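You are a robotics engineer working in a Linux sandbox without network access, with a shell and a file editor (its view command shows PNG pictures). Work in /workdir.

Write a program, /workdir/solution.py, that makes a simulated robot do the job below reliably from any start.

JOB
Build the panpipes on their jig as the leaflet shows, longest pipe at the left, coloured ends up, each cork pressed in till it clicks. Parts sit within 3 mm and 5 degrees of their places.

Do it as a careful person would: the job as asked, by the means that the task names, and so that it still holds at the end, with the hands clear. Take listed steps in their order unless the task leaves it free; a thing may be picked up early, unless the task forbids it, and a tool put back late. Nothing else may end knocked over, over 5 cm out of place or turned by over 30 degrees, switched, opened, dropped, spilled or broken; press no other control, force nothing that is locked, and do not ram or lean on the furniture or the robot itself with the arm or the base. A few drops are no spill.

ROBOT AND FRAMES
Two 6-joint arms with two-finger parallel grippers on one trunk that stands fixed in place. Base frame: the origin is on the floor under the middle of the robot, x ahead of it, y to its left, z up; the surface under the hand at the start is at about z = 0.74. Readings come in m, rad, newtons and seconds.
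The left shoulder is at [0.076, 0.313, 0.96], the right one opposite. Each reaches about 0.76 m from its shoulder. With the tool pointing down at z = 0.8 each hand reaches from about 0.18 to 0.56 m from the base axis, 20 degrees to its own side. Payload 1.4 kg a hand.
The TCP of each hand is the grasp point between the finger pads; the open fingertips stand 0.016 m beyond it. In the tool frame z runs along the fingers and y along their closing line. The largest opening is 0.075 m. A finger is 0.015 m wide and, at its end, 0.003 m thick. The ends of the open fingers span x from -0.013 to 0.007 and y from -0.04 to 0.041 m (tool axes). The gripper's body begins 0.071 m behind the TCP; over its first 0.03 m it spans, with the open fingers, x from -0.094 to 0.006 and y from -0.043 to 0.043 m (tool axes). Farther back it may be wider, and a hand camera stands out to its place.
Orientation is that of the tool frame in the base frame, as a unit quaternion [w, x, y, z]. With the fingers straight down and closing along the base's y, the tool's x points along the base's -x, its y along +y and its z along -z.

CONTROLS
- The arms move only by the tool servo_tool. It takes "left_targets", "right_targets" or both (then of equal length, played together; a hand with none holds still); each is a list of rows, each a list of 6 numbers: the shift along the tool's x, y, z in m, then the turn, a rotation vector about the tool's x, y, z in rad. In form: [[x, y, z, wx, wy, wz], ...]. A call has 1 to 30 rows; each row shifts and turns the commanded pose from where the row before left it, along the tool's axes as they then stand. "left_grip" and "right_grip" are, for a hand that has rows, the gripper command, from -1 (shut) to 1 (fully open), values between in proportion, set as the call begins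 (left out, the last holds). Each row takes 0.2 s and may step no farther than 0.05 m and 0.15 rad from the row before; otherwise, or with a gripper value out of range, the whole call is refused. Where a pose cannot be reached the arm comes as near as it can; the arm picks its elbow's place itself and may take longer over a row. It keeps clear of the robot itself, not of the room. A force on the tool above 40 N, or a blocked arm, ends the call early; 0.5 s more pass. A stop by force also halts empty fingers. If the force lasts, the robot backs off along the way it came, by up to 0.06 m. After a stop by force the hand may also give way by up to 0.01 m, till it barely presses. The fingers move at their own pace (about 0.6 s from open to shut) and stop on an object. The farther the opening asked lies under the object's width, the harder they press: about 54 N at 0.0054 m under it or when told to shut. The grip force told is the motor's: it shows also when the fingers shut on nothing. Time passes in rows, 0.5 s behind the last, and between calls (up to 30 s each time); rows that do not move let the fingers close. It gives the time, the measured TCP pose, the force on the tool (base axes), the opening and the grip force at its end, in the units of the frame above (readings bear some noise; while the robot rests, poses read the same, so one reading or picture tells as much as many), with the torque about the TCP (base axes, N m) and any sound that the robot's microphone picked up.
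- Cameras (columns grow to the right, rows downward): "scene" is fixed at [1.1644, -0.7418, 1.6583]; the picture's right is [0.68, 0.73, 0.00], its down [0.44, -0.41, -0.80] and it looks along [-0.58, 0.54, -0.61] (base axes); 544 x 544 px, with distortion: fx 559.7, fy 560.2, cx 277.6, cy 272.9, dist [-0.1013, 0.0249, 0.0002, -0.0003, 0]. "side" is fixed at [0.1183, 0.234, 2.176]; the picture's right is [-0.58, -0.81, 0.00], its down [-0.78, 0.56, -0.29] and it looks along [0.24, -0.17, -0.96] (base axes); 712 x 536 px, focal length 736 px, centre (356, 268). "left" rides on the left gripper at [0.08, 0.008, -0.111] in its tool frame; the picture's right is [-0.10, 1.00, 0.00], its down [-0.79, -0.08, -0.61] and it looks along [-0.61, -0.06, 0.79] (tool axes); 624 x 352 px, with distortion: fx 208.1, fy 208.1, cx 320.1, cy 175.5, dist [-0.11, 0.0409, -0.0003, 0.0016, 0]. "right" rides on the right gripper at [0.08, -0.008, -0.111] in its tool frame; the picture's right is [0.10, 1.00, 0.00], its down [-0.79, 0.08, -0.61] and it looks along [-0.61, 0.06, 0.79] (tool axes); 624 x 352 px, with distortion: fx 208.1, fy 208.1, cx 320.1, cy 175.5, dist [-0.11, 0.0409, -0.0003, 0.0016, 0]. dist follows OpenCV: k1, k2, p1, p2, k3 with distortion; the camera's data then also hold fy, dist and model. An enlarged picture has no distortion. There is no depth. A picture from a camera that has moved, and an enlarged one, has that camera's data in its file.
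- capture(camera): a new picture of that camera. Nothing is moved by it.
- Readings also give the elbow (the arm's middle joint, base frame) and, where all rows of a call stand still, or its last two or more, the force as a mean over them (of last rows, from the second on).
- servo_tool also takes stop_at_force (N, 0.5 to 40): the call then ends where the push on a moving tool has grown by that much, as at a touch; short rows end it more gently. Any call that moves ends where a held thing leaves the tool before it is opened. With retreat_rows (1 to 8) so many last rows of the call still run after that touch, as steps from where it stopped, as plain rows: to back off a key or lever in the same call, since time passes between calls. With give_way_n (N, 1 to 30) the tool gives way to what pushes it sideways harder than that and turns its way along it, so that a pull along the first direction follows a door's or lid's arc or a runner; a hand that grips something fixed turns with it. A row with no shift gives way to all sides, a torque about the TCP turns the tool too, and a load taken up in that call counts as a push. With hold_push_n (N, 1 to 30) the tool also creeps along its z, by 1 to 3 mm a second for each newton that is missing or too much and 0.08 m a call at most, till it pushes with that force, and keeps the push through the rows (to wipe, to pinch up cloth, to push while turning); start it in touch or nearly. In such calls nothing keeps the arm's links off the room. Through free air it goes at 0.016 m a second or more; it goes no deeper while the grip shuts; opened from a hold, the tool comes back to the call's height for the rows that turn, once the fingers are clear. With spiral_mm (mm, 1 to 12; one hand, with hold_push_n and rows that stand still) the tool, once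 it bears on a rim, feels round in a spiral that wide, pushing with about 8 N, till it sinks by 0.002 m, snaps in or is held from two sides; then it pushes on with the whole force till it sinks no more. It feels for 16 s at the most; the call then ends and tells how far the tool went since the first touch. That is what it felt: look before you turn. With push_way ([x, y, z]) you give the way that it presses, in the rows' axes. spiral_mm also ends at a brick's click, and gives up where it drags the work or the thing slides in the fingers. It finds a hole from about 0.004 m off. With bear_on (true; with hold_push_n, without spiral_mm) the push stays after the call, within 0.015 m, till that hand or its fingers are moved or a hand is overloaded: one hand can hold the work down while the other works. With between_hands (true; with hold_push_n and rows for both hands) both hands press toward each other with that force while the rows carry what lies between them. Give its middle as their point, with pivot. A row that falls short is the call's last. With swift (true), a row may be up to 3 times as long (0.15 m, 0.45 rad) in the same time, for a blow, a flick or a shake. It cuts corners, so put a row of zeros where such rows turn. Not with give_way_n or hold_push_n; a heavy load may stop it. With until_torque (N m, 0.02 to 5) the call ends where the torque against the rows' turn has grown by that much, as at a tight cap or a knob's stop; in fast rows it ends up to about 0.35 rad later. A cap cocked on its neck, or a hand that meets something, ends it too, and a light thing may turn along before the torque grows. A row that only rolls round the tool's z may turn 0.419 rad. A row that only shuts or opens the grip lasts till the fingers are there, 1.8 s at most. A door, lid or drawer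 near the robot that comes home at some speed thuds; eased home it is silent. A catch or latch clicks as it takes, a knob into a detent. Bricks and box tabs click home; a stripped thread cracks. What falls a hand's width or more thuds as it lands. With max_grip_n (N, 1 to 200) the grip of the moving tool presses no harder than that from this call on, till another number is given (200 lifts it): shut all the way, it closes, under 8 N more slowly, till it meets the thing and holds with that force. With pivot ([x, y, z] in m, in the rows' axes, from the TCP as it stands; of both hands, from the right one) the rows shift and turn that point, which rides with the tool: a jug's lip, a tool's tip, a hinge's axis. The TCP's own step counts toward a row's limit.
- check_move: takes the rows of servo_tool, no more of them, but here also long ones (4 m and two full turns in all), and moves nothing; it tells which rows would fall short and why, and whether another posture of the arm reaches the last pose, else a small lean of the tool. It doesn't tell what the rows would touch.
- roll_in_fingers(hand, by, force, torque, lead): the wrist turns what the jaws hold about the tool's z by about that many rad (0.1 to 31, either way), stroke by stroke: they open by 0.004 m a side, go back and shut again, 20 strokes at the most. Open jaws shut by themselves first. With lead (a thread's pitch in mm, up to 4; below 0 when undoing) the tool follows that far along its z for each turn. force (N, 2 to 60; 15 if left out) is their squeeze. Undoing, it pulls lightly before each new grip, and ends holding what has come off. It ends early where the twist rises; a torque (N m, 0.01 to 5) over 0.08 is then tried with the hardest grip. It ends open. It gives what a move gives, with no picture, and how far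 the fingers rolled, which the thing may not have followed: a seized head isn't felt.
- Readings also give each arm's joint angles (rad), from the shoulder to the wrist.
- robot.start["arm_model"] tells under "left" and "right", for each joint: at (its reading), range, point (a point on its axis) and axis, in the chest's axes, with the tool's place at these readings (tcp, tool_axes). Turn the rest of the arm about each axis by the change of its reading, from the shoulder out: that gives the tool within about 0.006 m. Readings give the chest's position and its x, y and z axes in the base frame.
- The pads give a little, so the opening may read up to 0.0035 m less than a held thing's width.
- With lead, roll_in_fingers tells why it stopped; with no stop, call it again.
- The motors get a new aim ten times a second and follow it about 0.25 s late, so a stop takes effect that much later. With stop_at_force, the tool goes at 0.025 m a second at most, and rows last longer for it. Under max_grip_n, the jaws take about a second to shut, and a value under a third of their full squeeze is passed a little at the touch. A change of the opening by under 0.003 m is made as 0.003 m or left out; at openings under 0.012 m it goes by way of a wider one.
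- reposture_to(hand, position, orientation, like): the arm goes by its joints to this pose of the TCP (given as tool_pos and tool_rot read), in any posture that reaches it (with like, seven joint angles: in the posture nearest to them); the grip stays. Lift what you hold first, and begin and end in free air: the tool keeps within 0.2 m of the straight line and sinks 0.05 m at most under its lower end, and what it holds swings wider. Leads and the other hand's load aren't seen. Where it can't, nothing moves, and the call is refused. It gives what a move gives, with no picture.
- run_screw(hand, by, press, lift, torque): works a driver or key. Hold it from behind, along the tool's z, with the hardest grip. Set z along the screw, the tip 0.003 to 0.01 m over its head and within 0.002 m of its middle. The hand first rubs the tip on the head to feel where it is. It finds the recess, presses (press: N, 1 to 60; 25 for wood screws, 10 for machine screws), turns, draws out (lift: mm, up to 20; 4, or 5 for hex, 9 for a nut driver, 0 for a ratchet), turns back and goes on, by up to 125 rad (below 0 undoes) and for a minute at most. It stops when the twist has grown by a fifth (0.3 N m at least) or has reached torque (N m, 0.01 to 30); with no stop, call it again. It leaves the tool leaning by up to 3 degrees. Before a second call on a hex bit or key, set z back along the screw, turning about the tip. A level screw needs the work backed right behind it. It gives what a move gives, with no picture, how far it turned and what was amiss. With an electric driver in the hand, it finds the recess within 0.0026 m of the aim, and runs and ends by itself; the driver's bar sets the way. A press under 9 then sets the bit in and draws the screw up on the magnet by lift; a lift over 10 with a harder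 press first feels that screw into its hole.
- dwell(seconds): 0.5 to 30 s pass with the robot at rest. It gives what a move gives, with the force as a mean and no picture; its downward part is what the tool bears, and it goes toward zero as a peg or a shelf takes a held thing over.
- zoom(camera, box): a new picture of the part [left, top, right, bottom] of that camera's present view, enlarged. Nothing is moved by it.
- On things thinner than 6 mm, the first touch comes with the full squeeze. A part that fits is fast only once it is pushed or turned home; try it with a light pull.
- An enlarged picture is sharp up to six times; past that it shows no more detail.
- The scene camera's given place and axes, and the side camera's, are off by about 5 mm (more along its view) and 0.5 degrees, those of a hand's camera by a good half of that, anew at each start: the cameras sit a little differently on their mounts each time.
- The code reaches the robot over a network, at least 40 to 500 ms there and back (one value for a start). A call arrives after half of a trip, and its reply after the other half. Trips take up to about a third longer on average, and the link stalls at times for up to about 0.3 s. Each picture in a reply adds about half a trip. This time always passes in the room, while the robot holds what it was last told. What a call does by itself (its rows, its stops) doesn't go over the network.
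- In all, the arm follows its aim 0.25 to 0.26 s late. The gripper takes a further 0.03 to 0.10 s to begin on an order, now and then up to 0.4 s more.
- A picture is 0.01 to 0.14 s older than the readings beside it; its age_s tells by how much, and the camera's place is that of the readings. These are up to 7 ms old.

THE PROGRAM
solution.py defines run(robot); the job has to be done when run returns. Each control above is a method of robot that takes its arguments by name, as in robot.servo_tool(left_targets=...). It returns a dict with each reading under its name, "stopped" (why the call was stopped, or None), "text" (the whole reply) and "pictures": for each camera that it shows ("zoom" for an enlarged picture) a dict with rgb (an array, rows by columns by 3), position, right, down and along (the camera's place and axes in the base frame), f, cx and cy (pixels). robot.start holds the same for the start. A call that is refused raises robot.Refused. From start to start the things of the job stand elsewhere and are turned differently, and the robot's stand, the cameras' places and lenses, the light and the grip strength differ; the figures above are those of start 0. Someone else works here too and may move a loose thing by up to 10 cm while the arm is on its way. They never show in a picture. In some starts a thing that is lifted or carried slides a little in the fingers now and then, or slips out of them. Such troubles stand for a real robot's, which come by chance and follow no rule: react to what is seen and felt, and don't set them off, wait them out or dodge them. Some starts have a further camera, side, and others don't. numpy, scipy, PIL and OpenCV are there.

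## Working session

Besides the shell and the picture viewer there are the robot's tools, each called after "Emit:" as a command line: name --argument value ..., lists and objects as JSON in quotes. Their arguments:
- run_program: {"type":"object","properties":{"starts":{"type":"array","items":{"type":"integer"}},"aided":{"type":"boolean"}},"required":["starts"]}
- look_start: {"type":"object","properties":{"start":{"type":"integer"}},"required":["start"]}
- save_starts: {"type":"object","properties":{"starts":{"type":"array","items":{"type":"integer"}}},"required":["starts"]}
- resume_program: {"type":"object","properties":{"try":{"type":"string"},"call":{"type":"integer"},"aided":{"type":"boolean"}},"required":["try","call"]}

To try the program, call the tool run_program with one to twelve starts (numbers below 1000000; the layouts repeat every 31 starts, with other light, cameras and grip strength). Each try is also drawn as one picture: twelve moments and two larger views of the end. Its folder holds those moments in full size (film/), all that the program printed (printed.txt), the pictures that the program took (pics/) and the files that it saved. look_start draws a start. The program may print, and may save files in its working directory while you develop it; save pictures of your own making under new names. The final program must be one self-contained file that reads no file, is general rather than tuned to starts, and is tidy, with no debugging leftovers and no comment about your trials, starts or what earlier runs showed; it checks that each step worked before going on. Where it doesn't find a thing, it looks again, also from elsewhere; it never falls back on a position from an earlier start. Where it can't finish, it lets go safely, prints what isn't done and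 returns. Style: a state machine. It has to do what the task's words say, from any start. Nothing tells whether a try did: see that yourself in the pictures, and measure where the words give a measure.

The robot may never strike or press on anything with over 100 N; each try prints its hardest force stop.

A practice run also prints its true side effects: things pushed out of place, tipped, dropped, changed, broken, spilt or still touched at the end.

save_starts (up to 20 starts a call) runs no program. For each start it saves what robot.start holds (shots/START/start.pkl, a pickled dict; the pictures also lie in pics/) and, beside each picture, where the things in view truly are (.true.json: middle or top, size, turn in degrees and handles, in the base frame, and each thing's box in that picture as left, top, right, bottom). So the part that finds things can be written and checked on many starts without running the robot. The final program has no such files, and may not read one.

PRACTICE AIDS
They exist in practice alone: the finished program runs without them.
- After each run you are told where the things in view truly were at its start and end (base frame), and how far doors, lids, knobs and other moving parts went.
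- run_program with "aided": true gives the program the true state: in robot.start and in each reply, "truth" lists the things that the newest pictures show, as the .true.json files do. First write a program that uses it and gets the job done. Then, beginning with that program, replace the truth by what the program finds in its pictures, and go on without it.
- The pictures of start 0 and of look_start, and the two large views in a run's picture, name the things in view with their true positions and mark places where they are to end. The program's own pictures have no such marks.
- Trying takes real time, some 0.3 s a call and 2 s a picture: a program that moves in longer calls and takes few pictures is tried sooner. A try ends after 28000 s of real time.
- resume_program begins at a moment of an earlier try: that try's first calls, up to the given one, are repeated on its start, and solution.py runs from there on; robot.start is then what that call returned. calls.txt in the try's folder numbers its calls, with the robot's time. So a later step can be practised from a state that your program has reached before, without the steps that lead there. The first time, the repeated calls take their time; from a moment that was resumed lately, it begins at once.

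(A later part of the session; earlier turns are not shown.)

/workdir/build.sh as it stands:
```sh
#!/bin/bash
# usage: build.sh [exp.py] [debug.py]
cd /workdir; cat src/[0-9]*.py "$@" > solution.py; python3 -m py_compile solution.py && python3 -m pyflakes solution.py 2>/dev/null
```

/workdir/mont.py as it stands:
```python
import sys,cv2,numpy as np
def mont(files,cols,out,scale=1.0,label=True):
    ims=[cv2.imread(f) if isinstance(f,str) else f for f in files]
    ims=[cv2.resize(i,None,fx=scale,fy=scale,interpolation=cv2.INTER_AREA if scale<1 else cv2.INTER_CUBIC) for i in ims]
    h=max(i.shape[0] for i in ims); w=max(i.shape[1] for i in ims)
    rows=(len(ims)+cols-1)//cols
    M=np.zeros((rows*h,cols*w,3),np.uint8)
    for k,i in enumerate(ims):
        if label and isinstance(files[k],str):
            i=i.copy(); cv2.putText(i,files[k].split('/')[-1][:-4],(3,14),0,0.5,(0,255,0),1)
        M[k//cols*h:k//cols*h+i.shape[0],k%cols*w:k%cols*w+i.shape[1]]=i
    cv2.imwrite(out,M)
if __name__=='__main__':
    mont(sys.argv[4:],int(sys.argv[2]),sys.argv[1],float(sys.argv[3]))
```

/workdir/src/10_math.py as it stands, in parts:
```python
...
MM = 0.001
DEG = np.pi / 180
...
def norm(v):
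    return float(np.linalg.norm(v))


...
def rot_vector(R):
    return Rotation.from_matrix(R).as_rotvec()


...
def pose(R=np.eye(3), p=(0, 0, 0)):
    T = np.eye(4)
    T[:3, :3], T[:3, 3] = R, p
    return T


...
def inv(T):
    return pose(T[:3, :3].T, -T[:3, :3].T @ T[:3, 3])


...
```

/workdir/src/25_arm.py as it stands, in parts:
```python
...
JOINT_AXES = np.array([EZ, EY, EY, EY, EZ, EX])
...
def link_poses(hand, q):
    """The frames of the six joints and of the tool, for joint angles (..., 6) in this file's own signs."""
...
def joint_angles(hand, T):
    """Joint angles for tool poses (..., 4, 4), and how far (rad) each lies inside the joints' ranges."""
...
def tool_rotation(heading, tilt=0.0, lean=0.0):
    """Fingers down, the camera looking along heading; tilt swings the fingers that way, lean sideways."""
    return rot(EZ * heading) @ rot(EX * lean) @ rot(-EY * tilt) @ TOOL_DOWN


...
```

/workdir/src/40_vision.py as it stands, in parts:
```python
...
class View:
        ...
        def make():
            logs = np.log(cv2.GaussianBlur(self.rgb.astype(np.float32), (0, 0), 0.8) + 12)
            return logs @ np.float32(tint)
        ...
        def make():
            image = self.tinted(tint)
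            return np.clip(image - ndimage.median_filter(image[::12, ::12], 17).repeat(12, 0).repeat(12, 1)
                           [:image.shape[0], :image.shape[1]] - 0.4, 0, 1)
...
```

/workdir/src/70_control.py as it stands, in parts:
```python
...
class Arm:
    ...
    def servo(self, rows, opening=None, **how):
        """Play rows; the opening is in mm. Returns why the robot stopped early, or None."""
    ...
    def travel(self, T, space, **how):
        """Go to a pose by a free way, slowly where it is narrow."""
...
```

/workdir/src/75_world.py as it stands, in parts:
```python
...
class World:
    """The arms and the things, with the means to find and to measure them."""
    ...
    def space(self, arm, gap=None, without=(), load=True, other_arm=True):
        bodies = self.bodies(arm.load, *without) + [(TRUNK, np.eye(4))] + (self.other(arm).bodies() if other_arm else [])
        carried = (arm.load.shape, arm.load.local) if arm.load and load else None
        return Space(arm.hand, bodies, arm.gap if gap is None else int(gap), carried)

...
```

View /workdir/v/a.png

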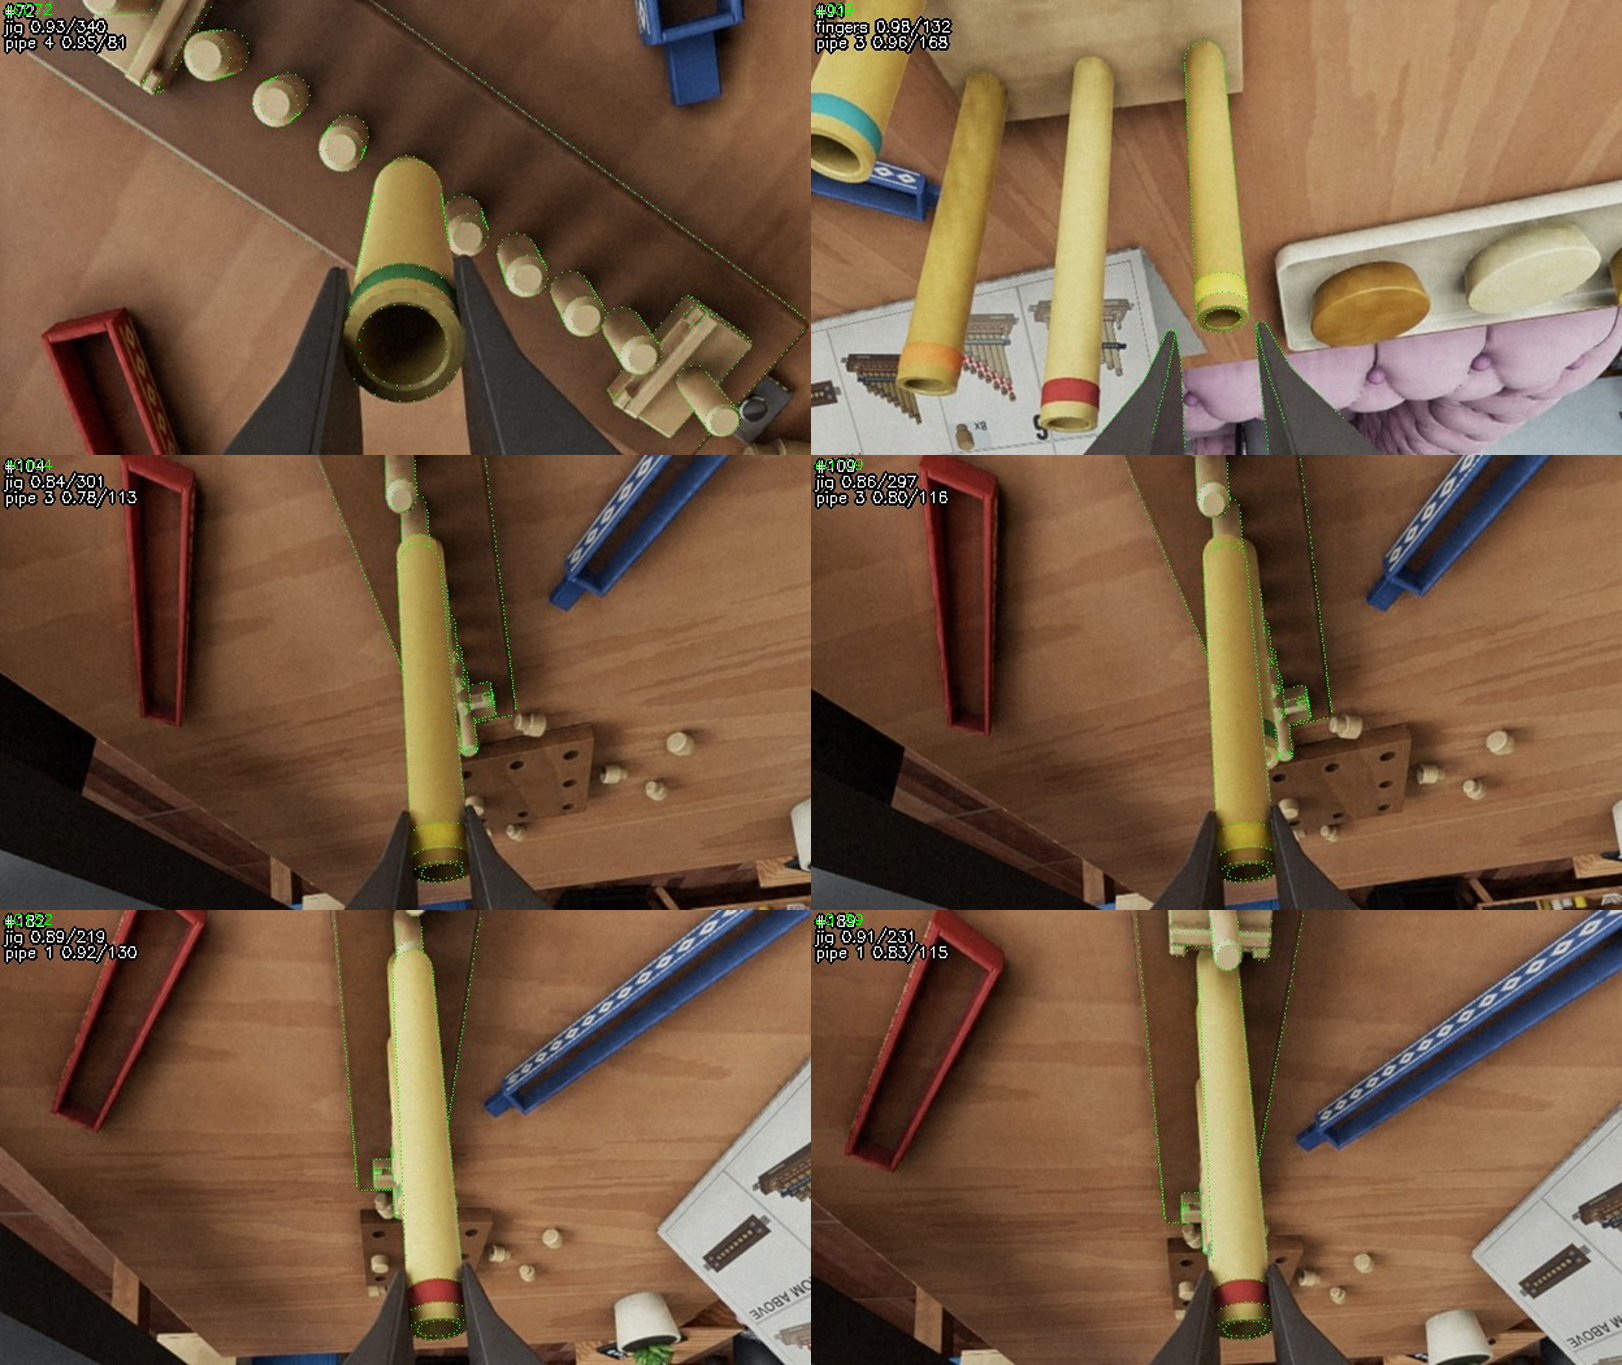

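```bash
cd /workdir; export OMP_NUM_THREADS=1; cat > t.py <<'EOF'
from dev import *
L=[l for l in pickle.load(open(f'runs/{sys.argv[1]}/log.pkl','rb')) if l['hand']==sys.argv[2]]
qa=np.array([joint_angles(l['hand'],l['aim'])[0] for l in L]); qr=np.array([joint_angles(l['hand'],l['read'])[0] for l in L])
e=(qa-qr)/DEG; d=np.diff(qa,axis=0,prepend=qa[:1])/DEG; dr=np.diff(qr,axis=0,prepend=qr[:1])/DEG
f=lambda v:' '.join(f'{x:5.2f}' if abs(x)<9.9 else f'{x:5.0f}' for x in v)
for k,l in enumerate(L):
    if int(sys.argv[3])<=l['n']<=int(sys.argv[4]): print(l['n'],len(l['rows']),'d',f(d[k]),'|e',f(e[k]))
EOF
python3 t.py 011_start0 left 84 112
```

```text
84 16 d    30  5.88   -20 -4.80   -12   -54 |e -0.08  0.24 -0.48  0.25 -0.05 -0.46
85 15 d    17  9.56   -13 -4.47   -11   -34 |e  0.17  0.67 -0.88  0.09 -0.30 -0.03
87 5 d  0.25 -0.25  4.65 -4.77 -0.63  0.07 |e  0.22  0.80 -1.45  0.44 -0.44 -0.02
88 3 d  0.03  0.16 -0.63  0.39 -0.12 -0.02 |e  0.17  0.95 -1.65  0.86 -0.35  0.09
89 3 d -0.04  0.15 -0.20  0.43  0.09  0.10 |e  0.05  0.81 -1.41  0.73 -0.18  0.11
90 3 d -0.13 -0.13  0.24 -0.12  0.17  0.02 |e -0.02  0.84 -1.41  0.84 -0.01  0.19
92 6 d  0.14  0.04  3.69 -3.61  0.17  0.29 |e  0.08  0.13 -0.11 -0.32 -0.16  0.31
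93 3 d  0.08 -0.71  1.29 -1.15 -0.15  0.09 |e -0.00  0.03 -0.03 -0.35  0.07  0.02
94 4 d -0.09 -0.01  1.72 -1.76  0.23 -0.30 |e -0.03  0.17 -0.37 -0.31  0.25 -0.24
95 3 d -0.04  0.15 -0.34  0.05  0.19 -0.28 |e  0.00  0.58 -0.92  0.50  0.09 -0.03
96 3 d  0.02  0.41 -0.56  0.82 -0.16  0.20 |e  0.15  0.68 -0.96  0.39 -0.12  0.13
97 3 d  0.15  0.10 -0.05 -0.11 -0.21  0.15 |e  0.20  0.57 -0.81  0.29 -0.31  0.30
98 1 d  0.00  0.00  0.00  0.00  0.00  0.00 |e  0.23  0.64 -1.02  0.53 -0.25  0.12
99 2 d  0.00  0.00  0.00  0.00  0.00  0.00 |e  0.24  0.64 -1.05  0.55 -0.26  0.13
100 6 d -0.04 -0.14 -4.76  4.80 -0.06  0.18 |e  0.06  0.20 -0.26  0.07 -0.19 -0.04
101 6 d -0.16  0.38 -5.93  5.54  0.13 -0.38 |e  0.15  0.64 -1.66  0.94 -0.20 -0.22
103 30 d   -26   -15    23    17   -22    66 |e -0.02  0.17 -0.22 -0.20 -0.18  0.27
105 5 d  0.13 -1.48  4.99 -4.11 -0.87  0.82 |e  0.09  0.34 -0.54 -0.09 -0.15 -0.19
106 3 d  0.09  0.28 -0.55  0.30  0.09 -0.48 |e  0.19  0.78 -1.19  0.65 -0.17 -0.03
107 3 d  0.10  0.45 -0.67  0.76 -0.00  0.16 |e  0.11  0.37 -0.62  0.28  0.01 -0.08
108 3 d -0.08 -0.39  0.52 -0.33  0.18 -0.06 |e  0.05  0.05 -0.35 -0.02  0.20 -0.06
110 4 d  0.26 -0.73  1.87 -1.88 -0.20 -0.03 |e  0.38  0.12 -0.29  0.06 -0.19  0.30
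111 4 d -0.01  0.15  0.86 -0.97  0.02  0.01 |e  0.15  0.38 -0.07 -0.17  0.12  0.32
112 5 d -0.00  0.13  0.92 -1.03  0.01  0.00 |e  0.04  0.66  0.20 -0.56  0.96  0.22
```

```bash
cd /workdir; export OMP_NUM_THREADS=1; cat > t.py <<'EOF'
from dev import *
L=[l for l in pickle.load(open(f'runs/{sys.argv[1]}/log.pkl','rb')) if l['hand']==sys.argv[2]]
def diff(A,B): return np.r_[(A[:3,3]-B[:3,3])/MM, rot_vector(A[:3,:3]@B[:3,:3].T)/DEG]
f=lambda v:' '.join(f'{x:5.1f}' if abs(x)<99 else f'{x:5.0f}' for x in v[:3])+' /'+' '.join(f'{x:5.2f}' if abs(x)<9.9 else f'{x:5.0f}' for x in v[3:])
for p,l in zip(L,L[1:]):
    if int(sys.argv[3])<=l['n']<=int(sys.argv[4]): print(l['n'],len(l['rows']),'cmd',f(diff(l['aim'],p['aim'])),'|got',f(diff(l['read'],p['read'])))
EOF
python3 t.py 011_start0 left 87 99;  python3 t.py 011_start0 left 105 110; sed -n 1,30p runs/005_start0/printed.txt | cut -c1-160
```

```text
87 5 cmd   2.4   1.0 -17.7 /-0.45 -0.45 -0.13 |got   1.6   0.8 -19.4 /-0.36 -0.34 -0.09
88 3 cmd   0.7   0.1   1.7 /-0.10 -0.09 -0.01 |got   1.7   0.3   2.5 /-0.18 -0.46  0.08
89 3 cmd  -1.0  -0.2  -0.8 / 0.08  0.37 -0.09 |got  -0.8   0.5  -0.8 /-0.08  0.37 -0.03
90 3 cmd  -0.2  -0.7  -0.0 / 0.16  0.00 -0.06 |got   0.2  -0.6   0.4 /-0.01 -0.14 -0.01
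92 6 cmd  -0.1   2.1 -16.7 / 0.28  0.11 -0.02 |got  -0.4   1.5 -17.5 / 0.27  0.71  0.07
93 3 cmd   0.1   0.4   0.8 /-0.00 -0.58 -0.08 |got   0.2   0.7   0.3 /-0.06 -0.58 -0.36
94 4 cmd  -0.1  -0.4  -7.5 / 0.05 -0.00  0.29 |got  -1.1  -0.6  -8.0 / 0.01  0.11 -0.00
95 3 cmd   1.0   0.1   0.5 / 0.03 -0.11  0.30 |got   2.4   0.3   2.3 / 0.15 -0.74  0.53
96 3 cmd  -1.4  -0.3  -1.8 /-0.12  0.64 -0.23 |got  -1.8  -1.3  -1.3 /-0.03  0.73 -0.13
97 3 cmd   0.4   1.0  -0.5 /-0.10 -0.09 -0.09 |got   0.5   1.0  -0.8 /-0.03  0.00  0.11
98 1 cmd   0.0   0.0   0.0 / 0.00  0.00  0.00 |got   0.2  -0.3  -0.2 / 0.05 -0.11 -0.22
99 2 cmd   0.0   0.0   0.0 / 0.00  0.00  0.00 |got   0.0  -0.1  -0.1 / 0.00  0.00  0.00
105 5 cmd  -3.0  -0.5 -10.6 /-1.07 -0.71 -0.67 |got  -3.9  -1.1 -10.9 /-1.12 -0.89 -1.17
106 3 cmd   1.0   0.6   0.4 / 0.12  0.25  0.52 |got   1.0  -0.2   0.8 /-0.03 -0.18  0.55
107 3 cmd  -0.0   0.8  -0.4 / 0.15  0.43 -0.04 |got   0.8   0.7  -0.7 / 0.06  0.67 -0.02
108 3 cmd  -0.8   0.1   0.4 / 0.11 -0.22 -0.01 |got  -1.0   0.1  -0.6 / 0.04  0.18  0.04
110 4 cmd   0.6   1.3  -2.8 /-0.42 -0.62  0.26 |got   0.3  -0.1  -2.3 /-0.09 -0.75  0.29
t 0.8 pos [ 0.2763 -0.4378  0.98  ] err [ 0.2  0.1 -0.1] [0. 0. 0.] F [-0.9, 0.4, -0.7] [-0.483, 0.082, 0.0, 1.74, 1.316, 1.578, -0.482] [] None 0.64
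clock: 0.8
left_tool_pos: [0.2422, 0.4829, 1.0184]
left_tool_rot: [0.001, -0.001, 1.0, 0.004]
left_ft_force: [-0.2, 0.4, 1.3]
left_mean force: [0.04, 0.83, 0.05]
left_ft_torque: [0.02, 0.0, 0.0]
left_finger_gap: 0.075
left_finger_force: 0.0
left_joint angles: [-0.677, 0.075, 0.0, 1.595, 1.466, 1.576, -0.675]
left_elbow: [0.091, 0.325, 1.2231]
right_tool_pos: [0.2763, -0.4378, 0.98]
right_tool_rot: [0.0, 0.001, 1.0, -0.003]
right_ft_force: [-0.9, 0.4, -0.7]
right_mean force: [-0.71, 0.06, -0.29]
right_ft_torque: [-0.01, 0.0, -0.01]
right_finger_gap: 0.075
right_finger_force: 0.2
right_joint angles: [-0.483, 0.082, 0.0, 1.74, 1.316, 1.578, -0.482]
right_elbow: [0.0971, -0.319, 1.2229]
right joints allow a turn about the tool's z of: [2.618, -1.571]
chest position: [0.0, 0.0001, 0.96]
chest axes: [[1.0, 0.0, 0.0], [0.0, 1.0, 0.0], [0.0, 0.0, 1.0]]
dict_keys(['stopped', 'text', 'clock', 'left_tool_pos', 'left_tool_rot', 'left_ft_force', 'left_mean force', 'left_ft_torque', 'left_finger_gap', 'left_finger_f
t 1.6 pos [ 0.2763 -0.4378  0.98  ] err [ 0.2  0.1 -0.1] [0. 0. 0.] F [-0.4, -0.4, -0.2] [-0.483, 0.082, 0.0, 1.74, 1.316, 1.578, -0.482] [] None 0.65
t 3.3 pos [ 0.4273 -0.2884  0.8762] err [ 0.9009  0.403  -3.0027] [-0.0002 -0.2288  0.1153] F [-5.6, -1.2, -0.1] [0.03, 0.588, 0.0, 1.475, 1.075, 1.576, 0.03] [
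t 4.1 pos [ 0.4278 -0.2882  0.8761] err [ 1.4009  0.603  -3.1027] [ 0.1144 -0.2286  0.2299] F [-3.6, -1.6, -0.1] [0.03, 0.588, 0.0, 1.473, 1.073, 1.574, 0.03] [
t 4.9 pos [ 0.4278 -0.2882  0.8761] err [ 1.4009  0.603  -3.1027] [ 0.1144 -0.2286  0.2299] F [-2.6, 0.2, -0.1] [0.03, 0.588, 0.0, 1.473, 1.073, 1.574, 0.03] []
t 5.7 pos [ 0.4278 -0.2882  0.8761] err [ 1.4009  0.603  -3.1027] [ 0.1144 -0.2286  0.2299] F [-2.4, -1.1, 0.0] [0.03, 0.588, 0.0, 1.473, 1.073, 1.574, 0.03] []
t 6.5 pos [ 0.4268 -0.2876  0.8765] err [ 1.4009  1.201  -2.7027] [ 0.1145 -0.114   0.2295] F [0.0, 0.0, -0.6] [0.031, 0.588, 0.0, 1.473, 1.079, 1.574, 0.03] []
```

```bash
cd /workdir; cat > exp.py <<'EOF'


def run(robot):
    w = World(robot)
    arm = w.left
    arm.travel(pose(tool_rotation(-30 * DEG, 25 * DEG), (0.40, 0.15, 1.0)), w.space(arm))
    def diff(A, B): return np.r_[(A[:3,3]-B[:3,3])/MM, rot_vector(A[:3,:3]@B[:3,:3].T)/DEG]
    def row(v): return np.r_[arm.aim[:3, :3].T @ (np.array(v) * MM), 0, 0, 0]
    Z = np.zeros(6)
    def trial(name, make, n=10, **how):
        E = []
        for k in range(n):
            arm.servo(make(k), **how); E.append(diff(arm.read, arm.aim))
        E = np.array(E); print(name, 'mean', E.mean(0), 'sd', E.std(0), 'step sd', np.diff(E, axis=0).std(0)[:3])
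    trial('zeros', lambda k: [Z, Z], 5)
    trial('tiny', lambda k: [row((0, 0, -0.02))] + [Z] * 2)
    trial('0.3 down', lambda k: [row((0, 0, -0.3))] + [Z] * 2)
    trial('1 down, no rest', lambda k: [row((0, 0, -1))])
    trial('1 down, 2 rests', lambda k: [row((0, 0, -1))] + [Z] * 2)
    trial('1 down, 8 rests', lambda k: [row((0, 0, -1))] + [Z] * 8)
    trial('up 4 down 4', lambda k: [row((0, 0, 4)), row((0, 0, -2)), row((0, 0, -2))] + [Z] * 2)
    trial('up 4 down slow', lambda k: [row((0, 0, 4))] + [row((0, 0, -0.5))] * 8 + [Z] * 2)
    trial('up 4 down taper', lambda k: [row((0, 0, 4))] + [row((0, 0, -v)) for v in (2, 1, 0.5, 0.25, 0.12, 0.08, 0.05)] + [Z] * 2)
    trial('up 20 down', lambda k: [row((0, 0, 10))] * 2 + [row((0, 0, -5))] * 4 + [Z] * 2)
    trial('force stop', lambda k: [row((0, 0, 4)), row((0, 0, -2)), row((0, 0, -2))] + [Z] * 2, stop_at_force=30)
    trial('x +-1', lambda k: [row((1 - 2 * (k % 2), 0, 0))] + [Z] * 2)
EOF
./build.sh exp.py debug.py
```

```text
(no output)
```

Emit:
run_program --starts '[0,31]'

```text
start 0: the program ran to its end; ended at 199 s after 116 calls; force stops 0; side effects: none; picture: runs/012_start0/film.png
truly, at the start (base frame, m): plain band middle [0.327, 0.029, 0.748], turned 47.0 degrees; strap band middle [0.598, 0.108, 0.748], turned -131.0 degrees; cane pipe middle [0.612, 0.31, 0.838], turned -98.0 degrees; cane pipe middle [0.605, 0.258, 0.829], turned -98.0 degrees; cane pipe middle [0.619, 0.361, 0.821], turned -98.0 degrees; cane pipe middle [0.568, 0.369, 0.81], turned -98.0 degrees; cane pipe middle [0.554, 0.266, 0.804], turned -98.0 degrees; cane pipe middle [0.509, 0.324, 0.797], turned -98.0 degrees; cane pipe middle [0.502, 0.273, 0.792], turned -98.0 degrees; cane pipe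 middle [0.516, 0.376, 0.788], turned -98.0 degrees; tuning cork middle [0.45, -0.077, 0.749], turned 116.0 degrees; tuning cork middle [0.443, -0.16, 0.76], turned -90.0 degrees; tuning cork middle [0.439, -0.252, 0.749], turned 9.0 degrees; tuning cork middle [0.504, -0.071, 0.749], turned 151.0 degrees; tuning cork middle [0.477, -0.263, 0.749], turned 122.0 degrees; tuning cork middle [0.635, -0.143, 0.749], turned -48.0 degrees
truly, at the end (base frame, m): plain band middle [0.327, 0.029, 0.748], turned 47.0 degrees; strap band middle [0.598, 0.108, 0.748], turned -131.0 degrees; cane pipe middle [0.612, 0.31, 0.838], turned -98.0 degrees; cane pipe middle [0.605, 0.258, 0.829], turned -98.0 degrees; cane pipe middle [0.619, 0.361, 0.821], turned -98.0 degrees; cane pipe middle [0.568, 0.369, 0.81], turned -98.0 degrees; cane pipe middle [0.554, 0.266, 0.804], turned -98.0 degrees; cane pipe middle [0.509, 0.324, 0.797], turned -98.0 degrees; cane pipe middle [0.502, 0.273, 0.792], turned -98.0 degrees; cane pipe middle [0.516, 0.376, 0.788], turned -98.0 degrees; tuning cork middle [0.45, -0.077, 0.749], turned 116.0 degrees; tuning cork middle [0.443, -0.16, 0.76], turned -90.0 degrees; tuning cork middle [0.439, -0.252, 0.749], turned 9.0 degrees; tuning cork middle [0.504, -0.071, 0.749], turned 151.0 degrees; tuning cork middle [0.477, -0.263, 0.749], turned 122.0 degrees; tuning cork middle [0.635, -0.143, 0.749], turned -48.0 degrees
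zeros mean [-0.7   0.6   1.1   0.26  0.05  0.01] sd [0. 0. 0. 0. 0. 0.] step sd [0. 0. 0.]
tiny mean [-0.7   0.6   1.21  0.26  0.05  0.01] sd [0.   0.   0.06 0.   0.   0.  ] step sd [0. 0. 0.]
0.3 down mean [-0.06  0.16  0.91  0.24  0.04  0.02] sd [0.22 0.22 0.36 0.05 0.06 0.03] step sd [0.33 0.25 0.37]
1 down, no rest mean [-0.14  0.21  1.09  0.25  0.05  0.12] sd [0.51 0.32 0.4  0.05 0.09 0.05] step sd [0.39 0.48 0.44]
1 down, 2 rests mean [0.01 0.37 0.25 0.24 0.05 0.11] sd [0.23 0.31 0.49 0.02 0.05 0.05] step sd [0.36 0.49 0.63]
1 down, 8 rests mean [ 0.12 -0.44  0.88  0.2   0.02  0.08] sd [0.39 0.26 0.6  0.05 0.06 0.07] step sd [0.42 0.34 0.54]
up 4 down 4 mean [ 1.07 -0.74  0.74  0.21 -0.03  0.13] sd [0.58 0.5  0.4  0.02 0.08 0.01] step sd [0.64 0.65 0.57]
up 4 down slow mean [ 2.27 -1.32 -0.82  0.23  0.06  0.13] sd [0.63 0.23 0.95 0.02 0.06 0.01] step sd [0.59 0.27 0.6 ]
up 4 down taper mean [ 4.03 -2.19 -1.48  0.21 -0.03  0.12] sd [0.46 0.39 0.54 0.03 0.06 0.07] step sd [0.55 0.53 0.87]
up 20 down mean [ 4.19 -2.19 -0.09  0.23 -0.07  0.16] sd [0.83 0.62 0.79 0.05 0.08 0.05] step sd [0.77 0.66 1.22]
force stop mean [ 3.71 -2.1   0.61  0.23 -0.06  0.08] sd [0.59 0.3  0.8  0.08 0.06 0.06] step sd [0.42 0.45 0.7 ]
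x +-1 mean [ 4.71 -2.6   0.57  0.19 -0.09  0.12] sd [0.53 0.11 0.55 0.02 0.07 0.  ] step sd [0.77 0.07 0.76]
calls 116 real 126s cpu 1s

start 31: the program ran to its end; ended at 208 s after 116 calls; force stops 0; side effects: none; picture: runs/012_start31/film.png
truly, at the start (base frame, m): plain band middle [0.327, 0.029, 0.748], turned 47.0 degrees; strap band middle [0.598, 0.108, 0.748], turned -131.0 degrees; cane pipe middle [0.612, 0.31, 0.838], turned -98.0 degrees; cane pipe middle [0.605, 0.259, 0.829], turned -98.0 degrees; cane pipe middle [0.619, 0.362, 0.821], turned -98.0 degrees; cane pipe middle [0.568, 0.369, 0.81], turned -98.0 degrees; cane pipe middle [0.554, 0.266, 0.804], turned -98.0 degrees; cane pipe middle [0.509, 0.324, 0.797], turned -98.0 degrees; cane pipe middle [0.502, 0.273, 0.792], turned -98.0 degrees; cane pipe middle [0.516, 0.376, 0.788], turned -98.0 degrees; tuning cork middle [0.45, -0.076, 0.749], turned 116.0 degrees; tuning cork middle [0.443, -0.16, 0.76], turned -90.0 degrees; tuning cork middle [0.439, -0.251, 0.749], turned 9.0 degrees; tuning cork middle [0.504, -0.071, 0.749], turned 151.0 degrees; tuning cork middle [0.477, -0.263, 0.749], turned 122.0 degrees; tuning cork middle [0.635, -0.143, 0.749], turned -48.0 degrees
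truly, at the end (base frame, m): plain band middle [0.327, 0.029, 0.748], turned 47.0 degrees; strap band middle [0.598, 0.108, 0.748], turned -131.0 degrees; cane pipe middle [0.612, 0.31, 0.838], turned -98.0 degrees; cane pipe middle [0.605, 0.259, 0.829], turned -98.0 degrees; cane pipe middle [0.619, 0.362, 0.821], turned -98.0 degrees; cane pipe middle [0.568, 0.369, 0.81], turned -98.0 degrees; cane pipe middle [0.554, 0.266, 0.804], turned -98.0 degrees; cane pipe middle [0.509, 0.324, 0.797], turned -98.0 degrees; cane pipe middle [0.502, 0.273, 0.792], turned -98.0 degrees; cane pipe middle [0.516, 0.376, 0.788], turned -98.0 degrees; tuning cork middle [0.45, -0.076, 0.749], turned 116.0 degrees; tuning cork middle [0.443, -0.16, 0.76], turned -90.0 degrees; tuning cork middle [0.439, -0.251, 0.749], turned 9.0 degrees; tuning cork middle [0.504, -0.071, 0.749], turned 151.0 degrees; tuning cork middle [0.477, -0.263, 0.749], turned 122.0 degrees; tuning cork middle [0.635, -0.143, 0.749], turned -48.0 degrees
zeros mean [-1.3   0.2   0.7   0.24  0.2   0.25] sd [0. 0. 0. 0. 0. 0.] step sd [0. 0. 0.]
tiny mean [-1.3   0.2   0.81  0.24  0.2   0.25] sd [0.   0.   0.06 0.   0.   0.  ] step sd [0. 0. 0.]
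0.3 down mean [0.07 0.43 0.24 0.24 0.18 0.19] sd [0.52 0.5  0.57 0.04 0.04 0.06] step sd [0.6  0.59 0.42]
1 down, no rest mean [ 0.37  0.44 -0.37  0.27  0.24  0.16] sd [0.23 0.32 0.57 0.02 0.05 0.04] step sd [0.33 0.41 0.71]
1 down, 2 rests mean [ 0.94 -0.02  0.79  0.22  0.15  0.15] sd [0.44 0.39 0.64 0.05 0.07 0.1 ] step sd [0.53 0.48 0.67]
1 down, 8 rests mean [ 0.53 -0.52  0.09  0.24  0.22  0.13] sd [0.33 0.27 0.43 0.06 0.07 0.05] step sd [0.45 0.41 0.66]
up 4 down 4 mean [ 1.25 -0.48  0.57  0.22  0.14  0.23] sd [0.47 0.42 0.49 0.03 0.07 0.07] step sd [0.7  0.7  0.58]
up 4 down slow mean [ 2.39 -1.39 -0.38  0.23  0.14  0.19] sd [0.78 0.82 0.79 0.03 0.06 0.05] step sd [0.38 0.54 0.65]
up 4 down taper mean [ 3.77 -2.19 -2.23  0.16  0.12  0.11] sd [0.67 0.56 0.5  0.06 0.11 0.06] step sd [0.68 0.54 0.56]
up 20 down mean [ 3.94 -1.7  -0.77  0.13  0.04  0.03] sd [0.4  0.53 0.94 0.02 0.05 0.07] step sd [0.61 0.75 1.33]
force stop mean [ 4.1  -2.35  0.52  0.12  0.02  0.03] sd [0.37 0.38 0.35 0.02 0.05 0.05] step sd [0.59 0.51 0.58]
x +-1 mean [ 3.71 -3.01  0.58  0.11  0.02  0.06] sd [0.53 0.35 0.43 0.02 0.05 0.05] step sd [0.85 0.36 0.36]
calls 116 real 134s cpu 1s
```

```bash
cd /workdir; export OMP_NUM_THREADS=1; cat > t.py <<'EOF'
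from dev import *
L=[l for l in pickle.load(open(f'runs/011_start0/log.pkl','rb')) if l['hand']=='left']
def jac(h,q):
    F=link_poses(h,q); p=F[6][:3,3]
    return np.array([np.r_[np.cross(f[:3,:3]@a,p-f[:3,3]),f[:3,:3]@a] for f,a in zip(F,JOINT_AXES)]).T
A=[];b=[]
for p,l in zip(L,L[1:]):
    if max(np.abs(l['force']).max(),np.abs(p['force']).max())>6.5 and np.linalg.norm(l['aim'][:3,3]-p['aim'][:3,3])<0.03:
        def part(l):
            qr=joint_angles('left',l['read'])[0]; e=joint_angles('left',l['aim'])[0]-qr
            return -np.linalg.inv(jac('left',qr)).T[:3]*e, e
        A.append(part(l)[0]-part(p)[0]); b.append(l['force']-p['force']); print(l['n'],l['force'],part(l)[1]/DEG)
A=np.vstack(A); b=np.concatenate(b); k=np.linalg.lstsq(A,b,rcond=None)[0]; print(k, (A@k-b).std())
M=np.c_[A[:,:3].sum(1),A[:,3],A[:,4:].sum(1)]; k=np.linalg.lstsq(M,b,rcond=None)[0]; print(k,(M@k-b).std())
EOF
python3 t.py
```

```text
37 [-2.8  2.5  6.8] [ 0.095  0.718 -0.059 -0.505  0.209  0.146]
38 [-0.9  0.7 12.2] [ 0.184  1.279 -0.107 -0.993  0.192  0.24 ]
39 [-3.8  1.7 17.8] [ 0.063  1.403  0.294 -1.915  0.409  0.58 ]
40 [-1.2  0.9  3.8] [ 0.103  0.312  0.27  -1.534  0.909  0.567]
43 [-0.5 -3.6  7.2] [ 0.422  0.336  0.621 -5.359  2.355  1.74 ]
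112 [ 2.7 -0.1  9.8] [ 0.039  0.663  0.202 -0.557  0.957  0.216]
113 [-4.1  0.3 16.1] [ 0.16   1.093  0.597 -0.658  4.064  0.516]
114 [-1.2  1.8 21.1] [ 0.121  1.663  0.13  -0.266  4.981  0.851]
115 [-2.8  3.  23.2] [-0.055  1.568  0.586 -1.132  5.528  0.293]
117 [-2.4  0.9 -0.7] [ 0.114  0.135 -0.147 -0.37   0.325  0.346]
[ -8.697  57.964 -84.679 171.635 -71.705 -98.76 ] 4.786985930221706
[ 14.398  82.058 -47.664] 5.517728840496025
```

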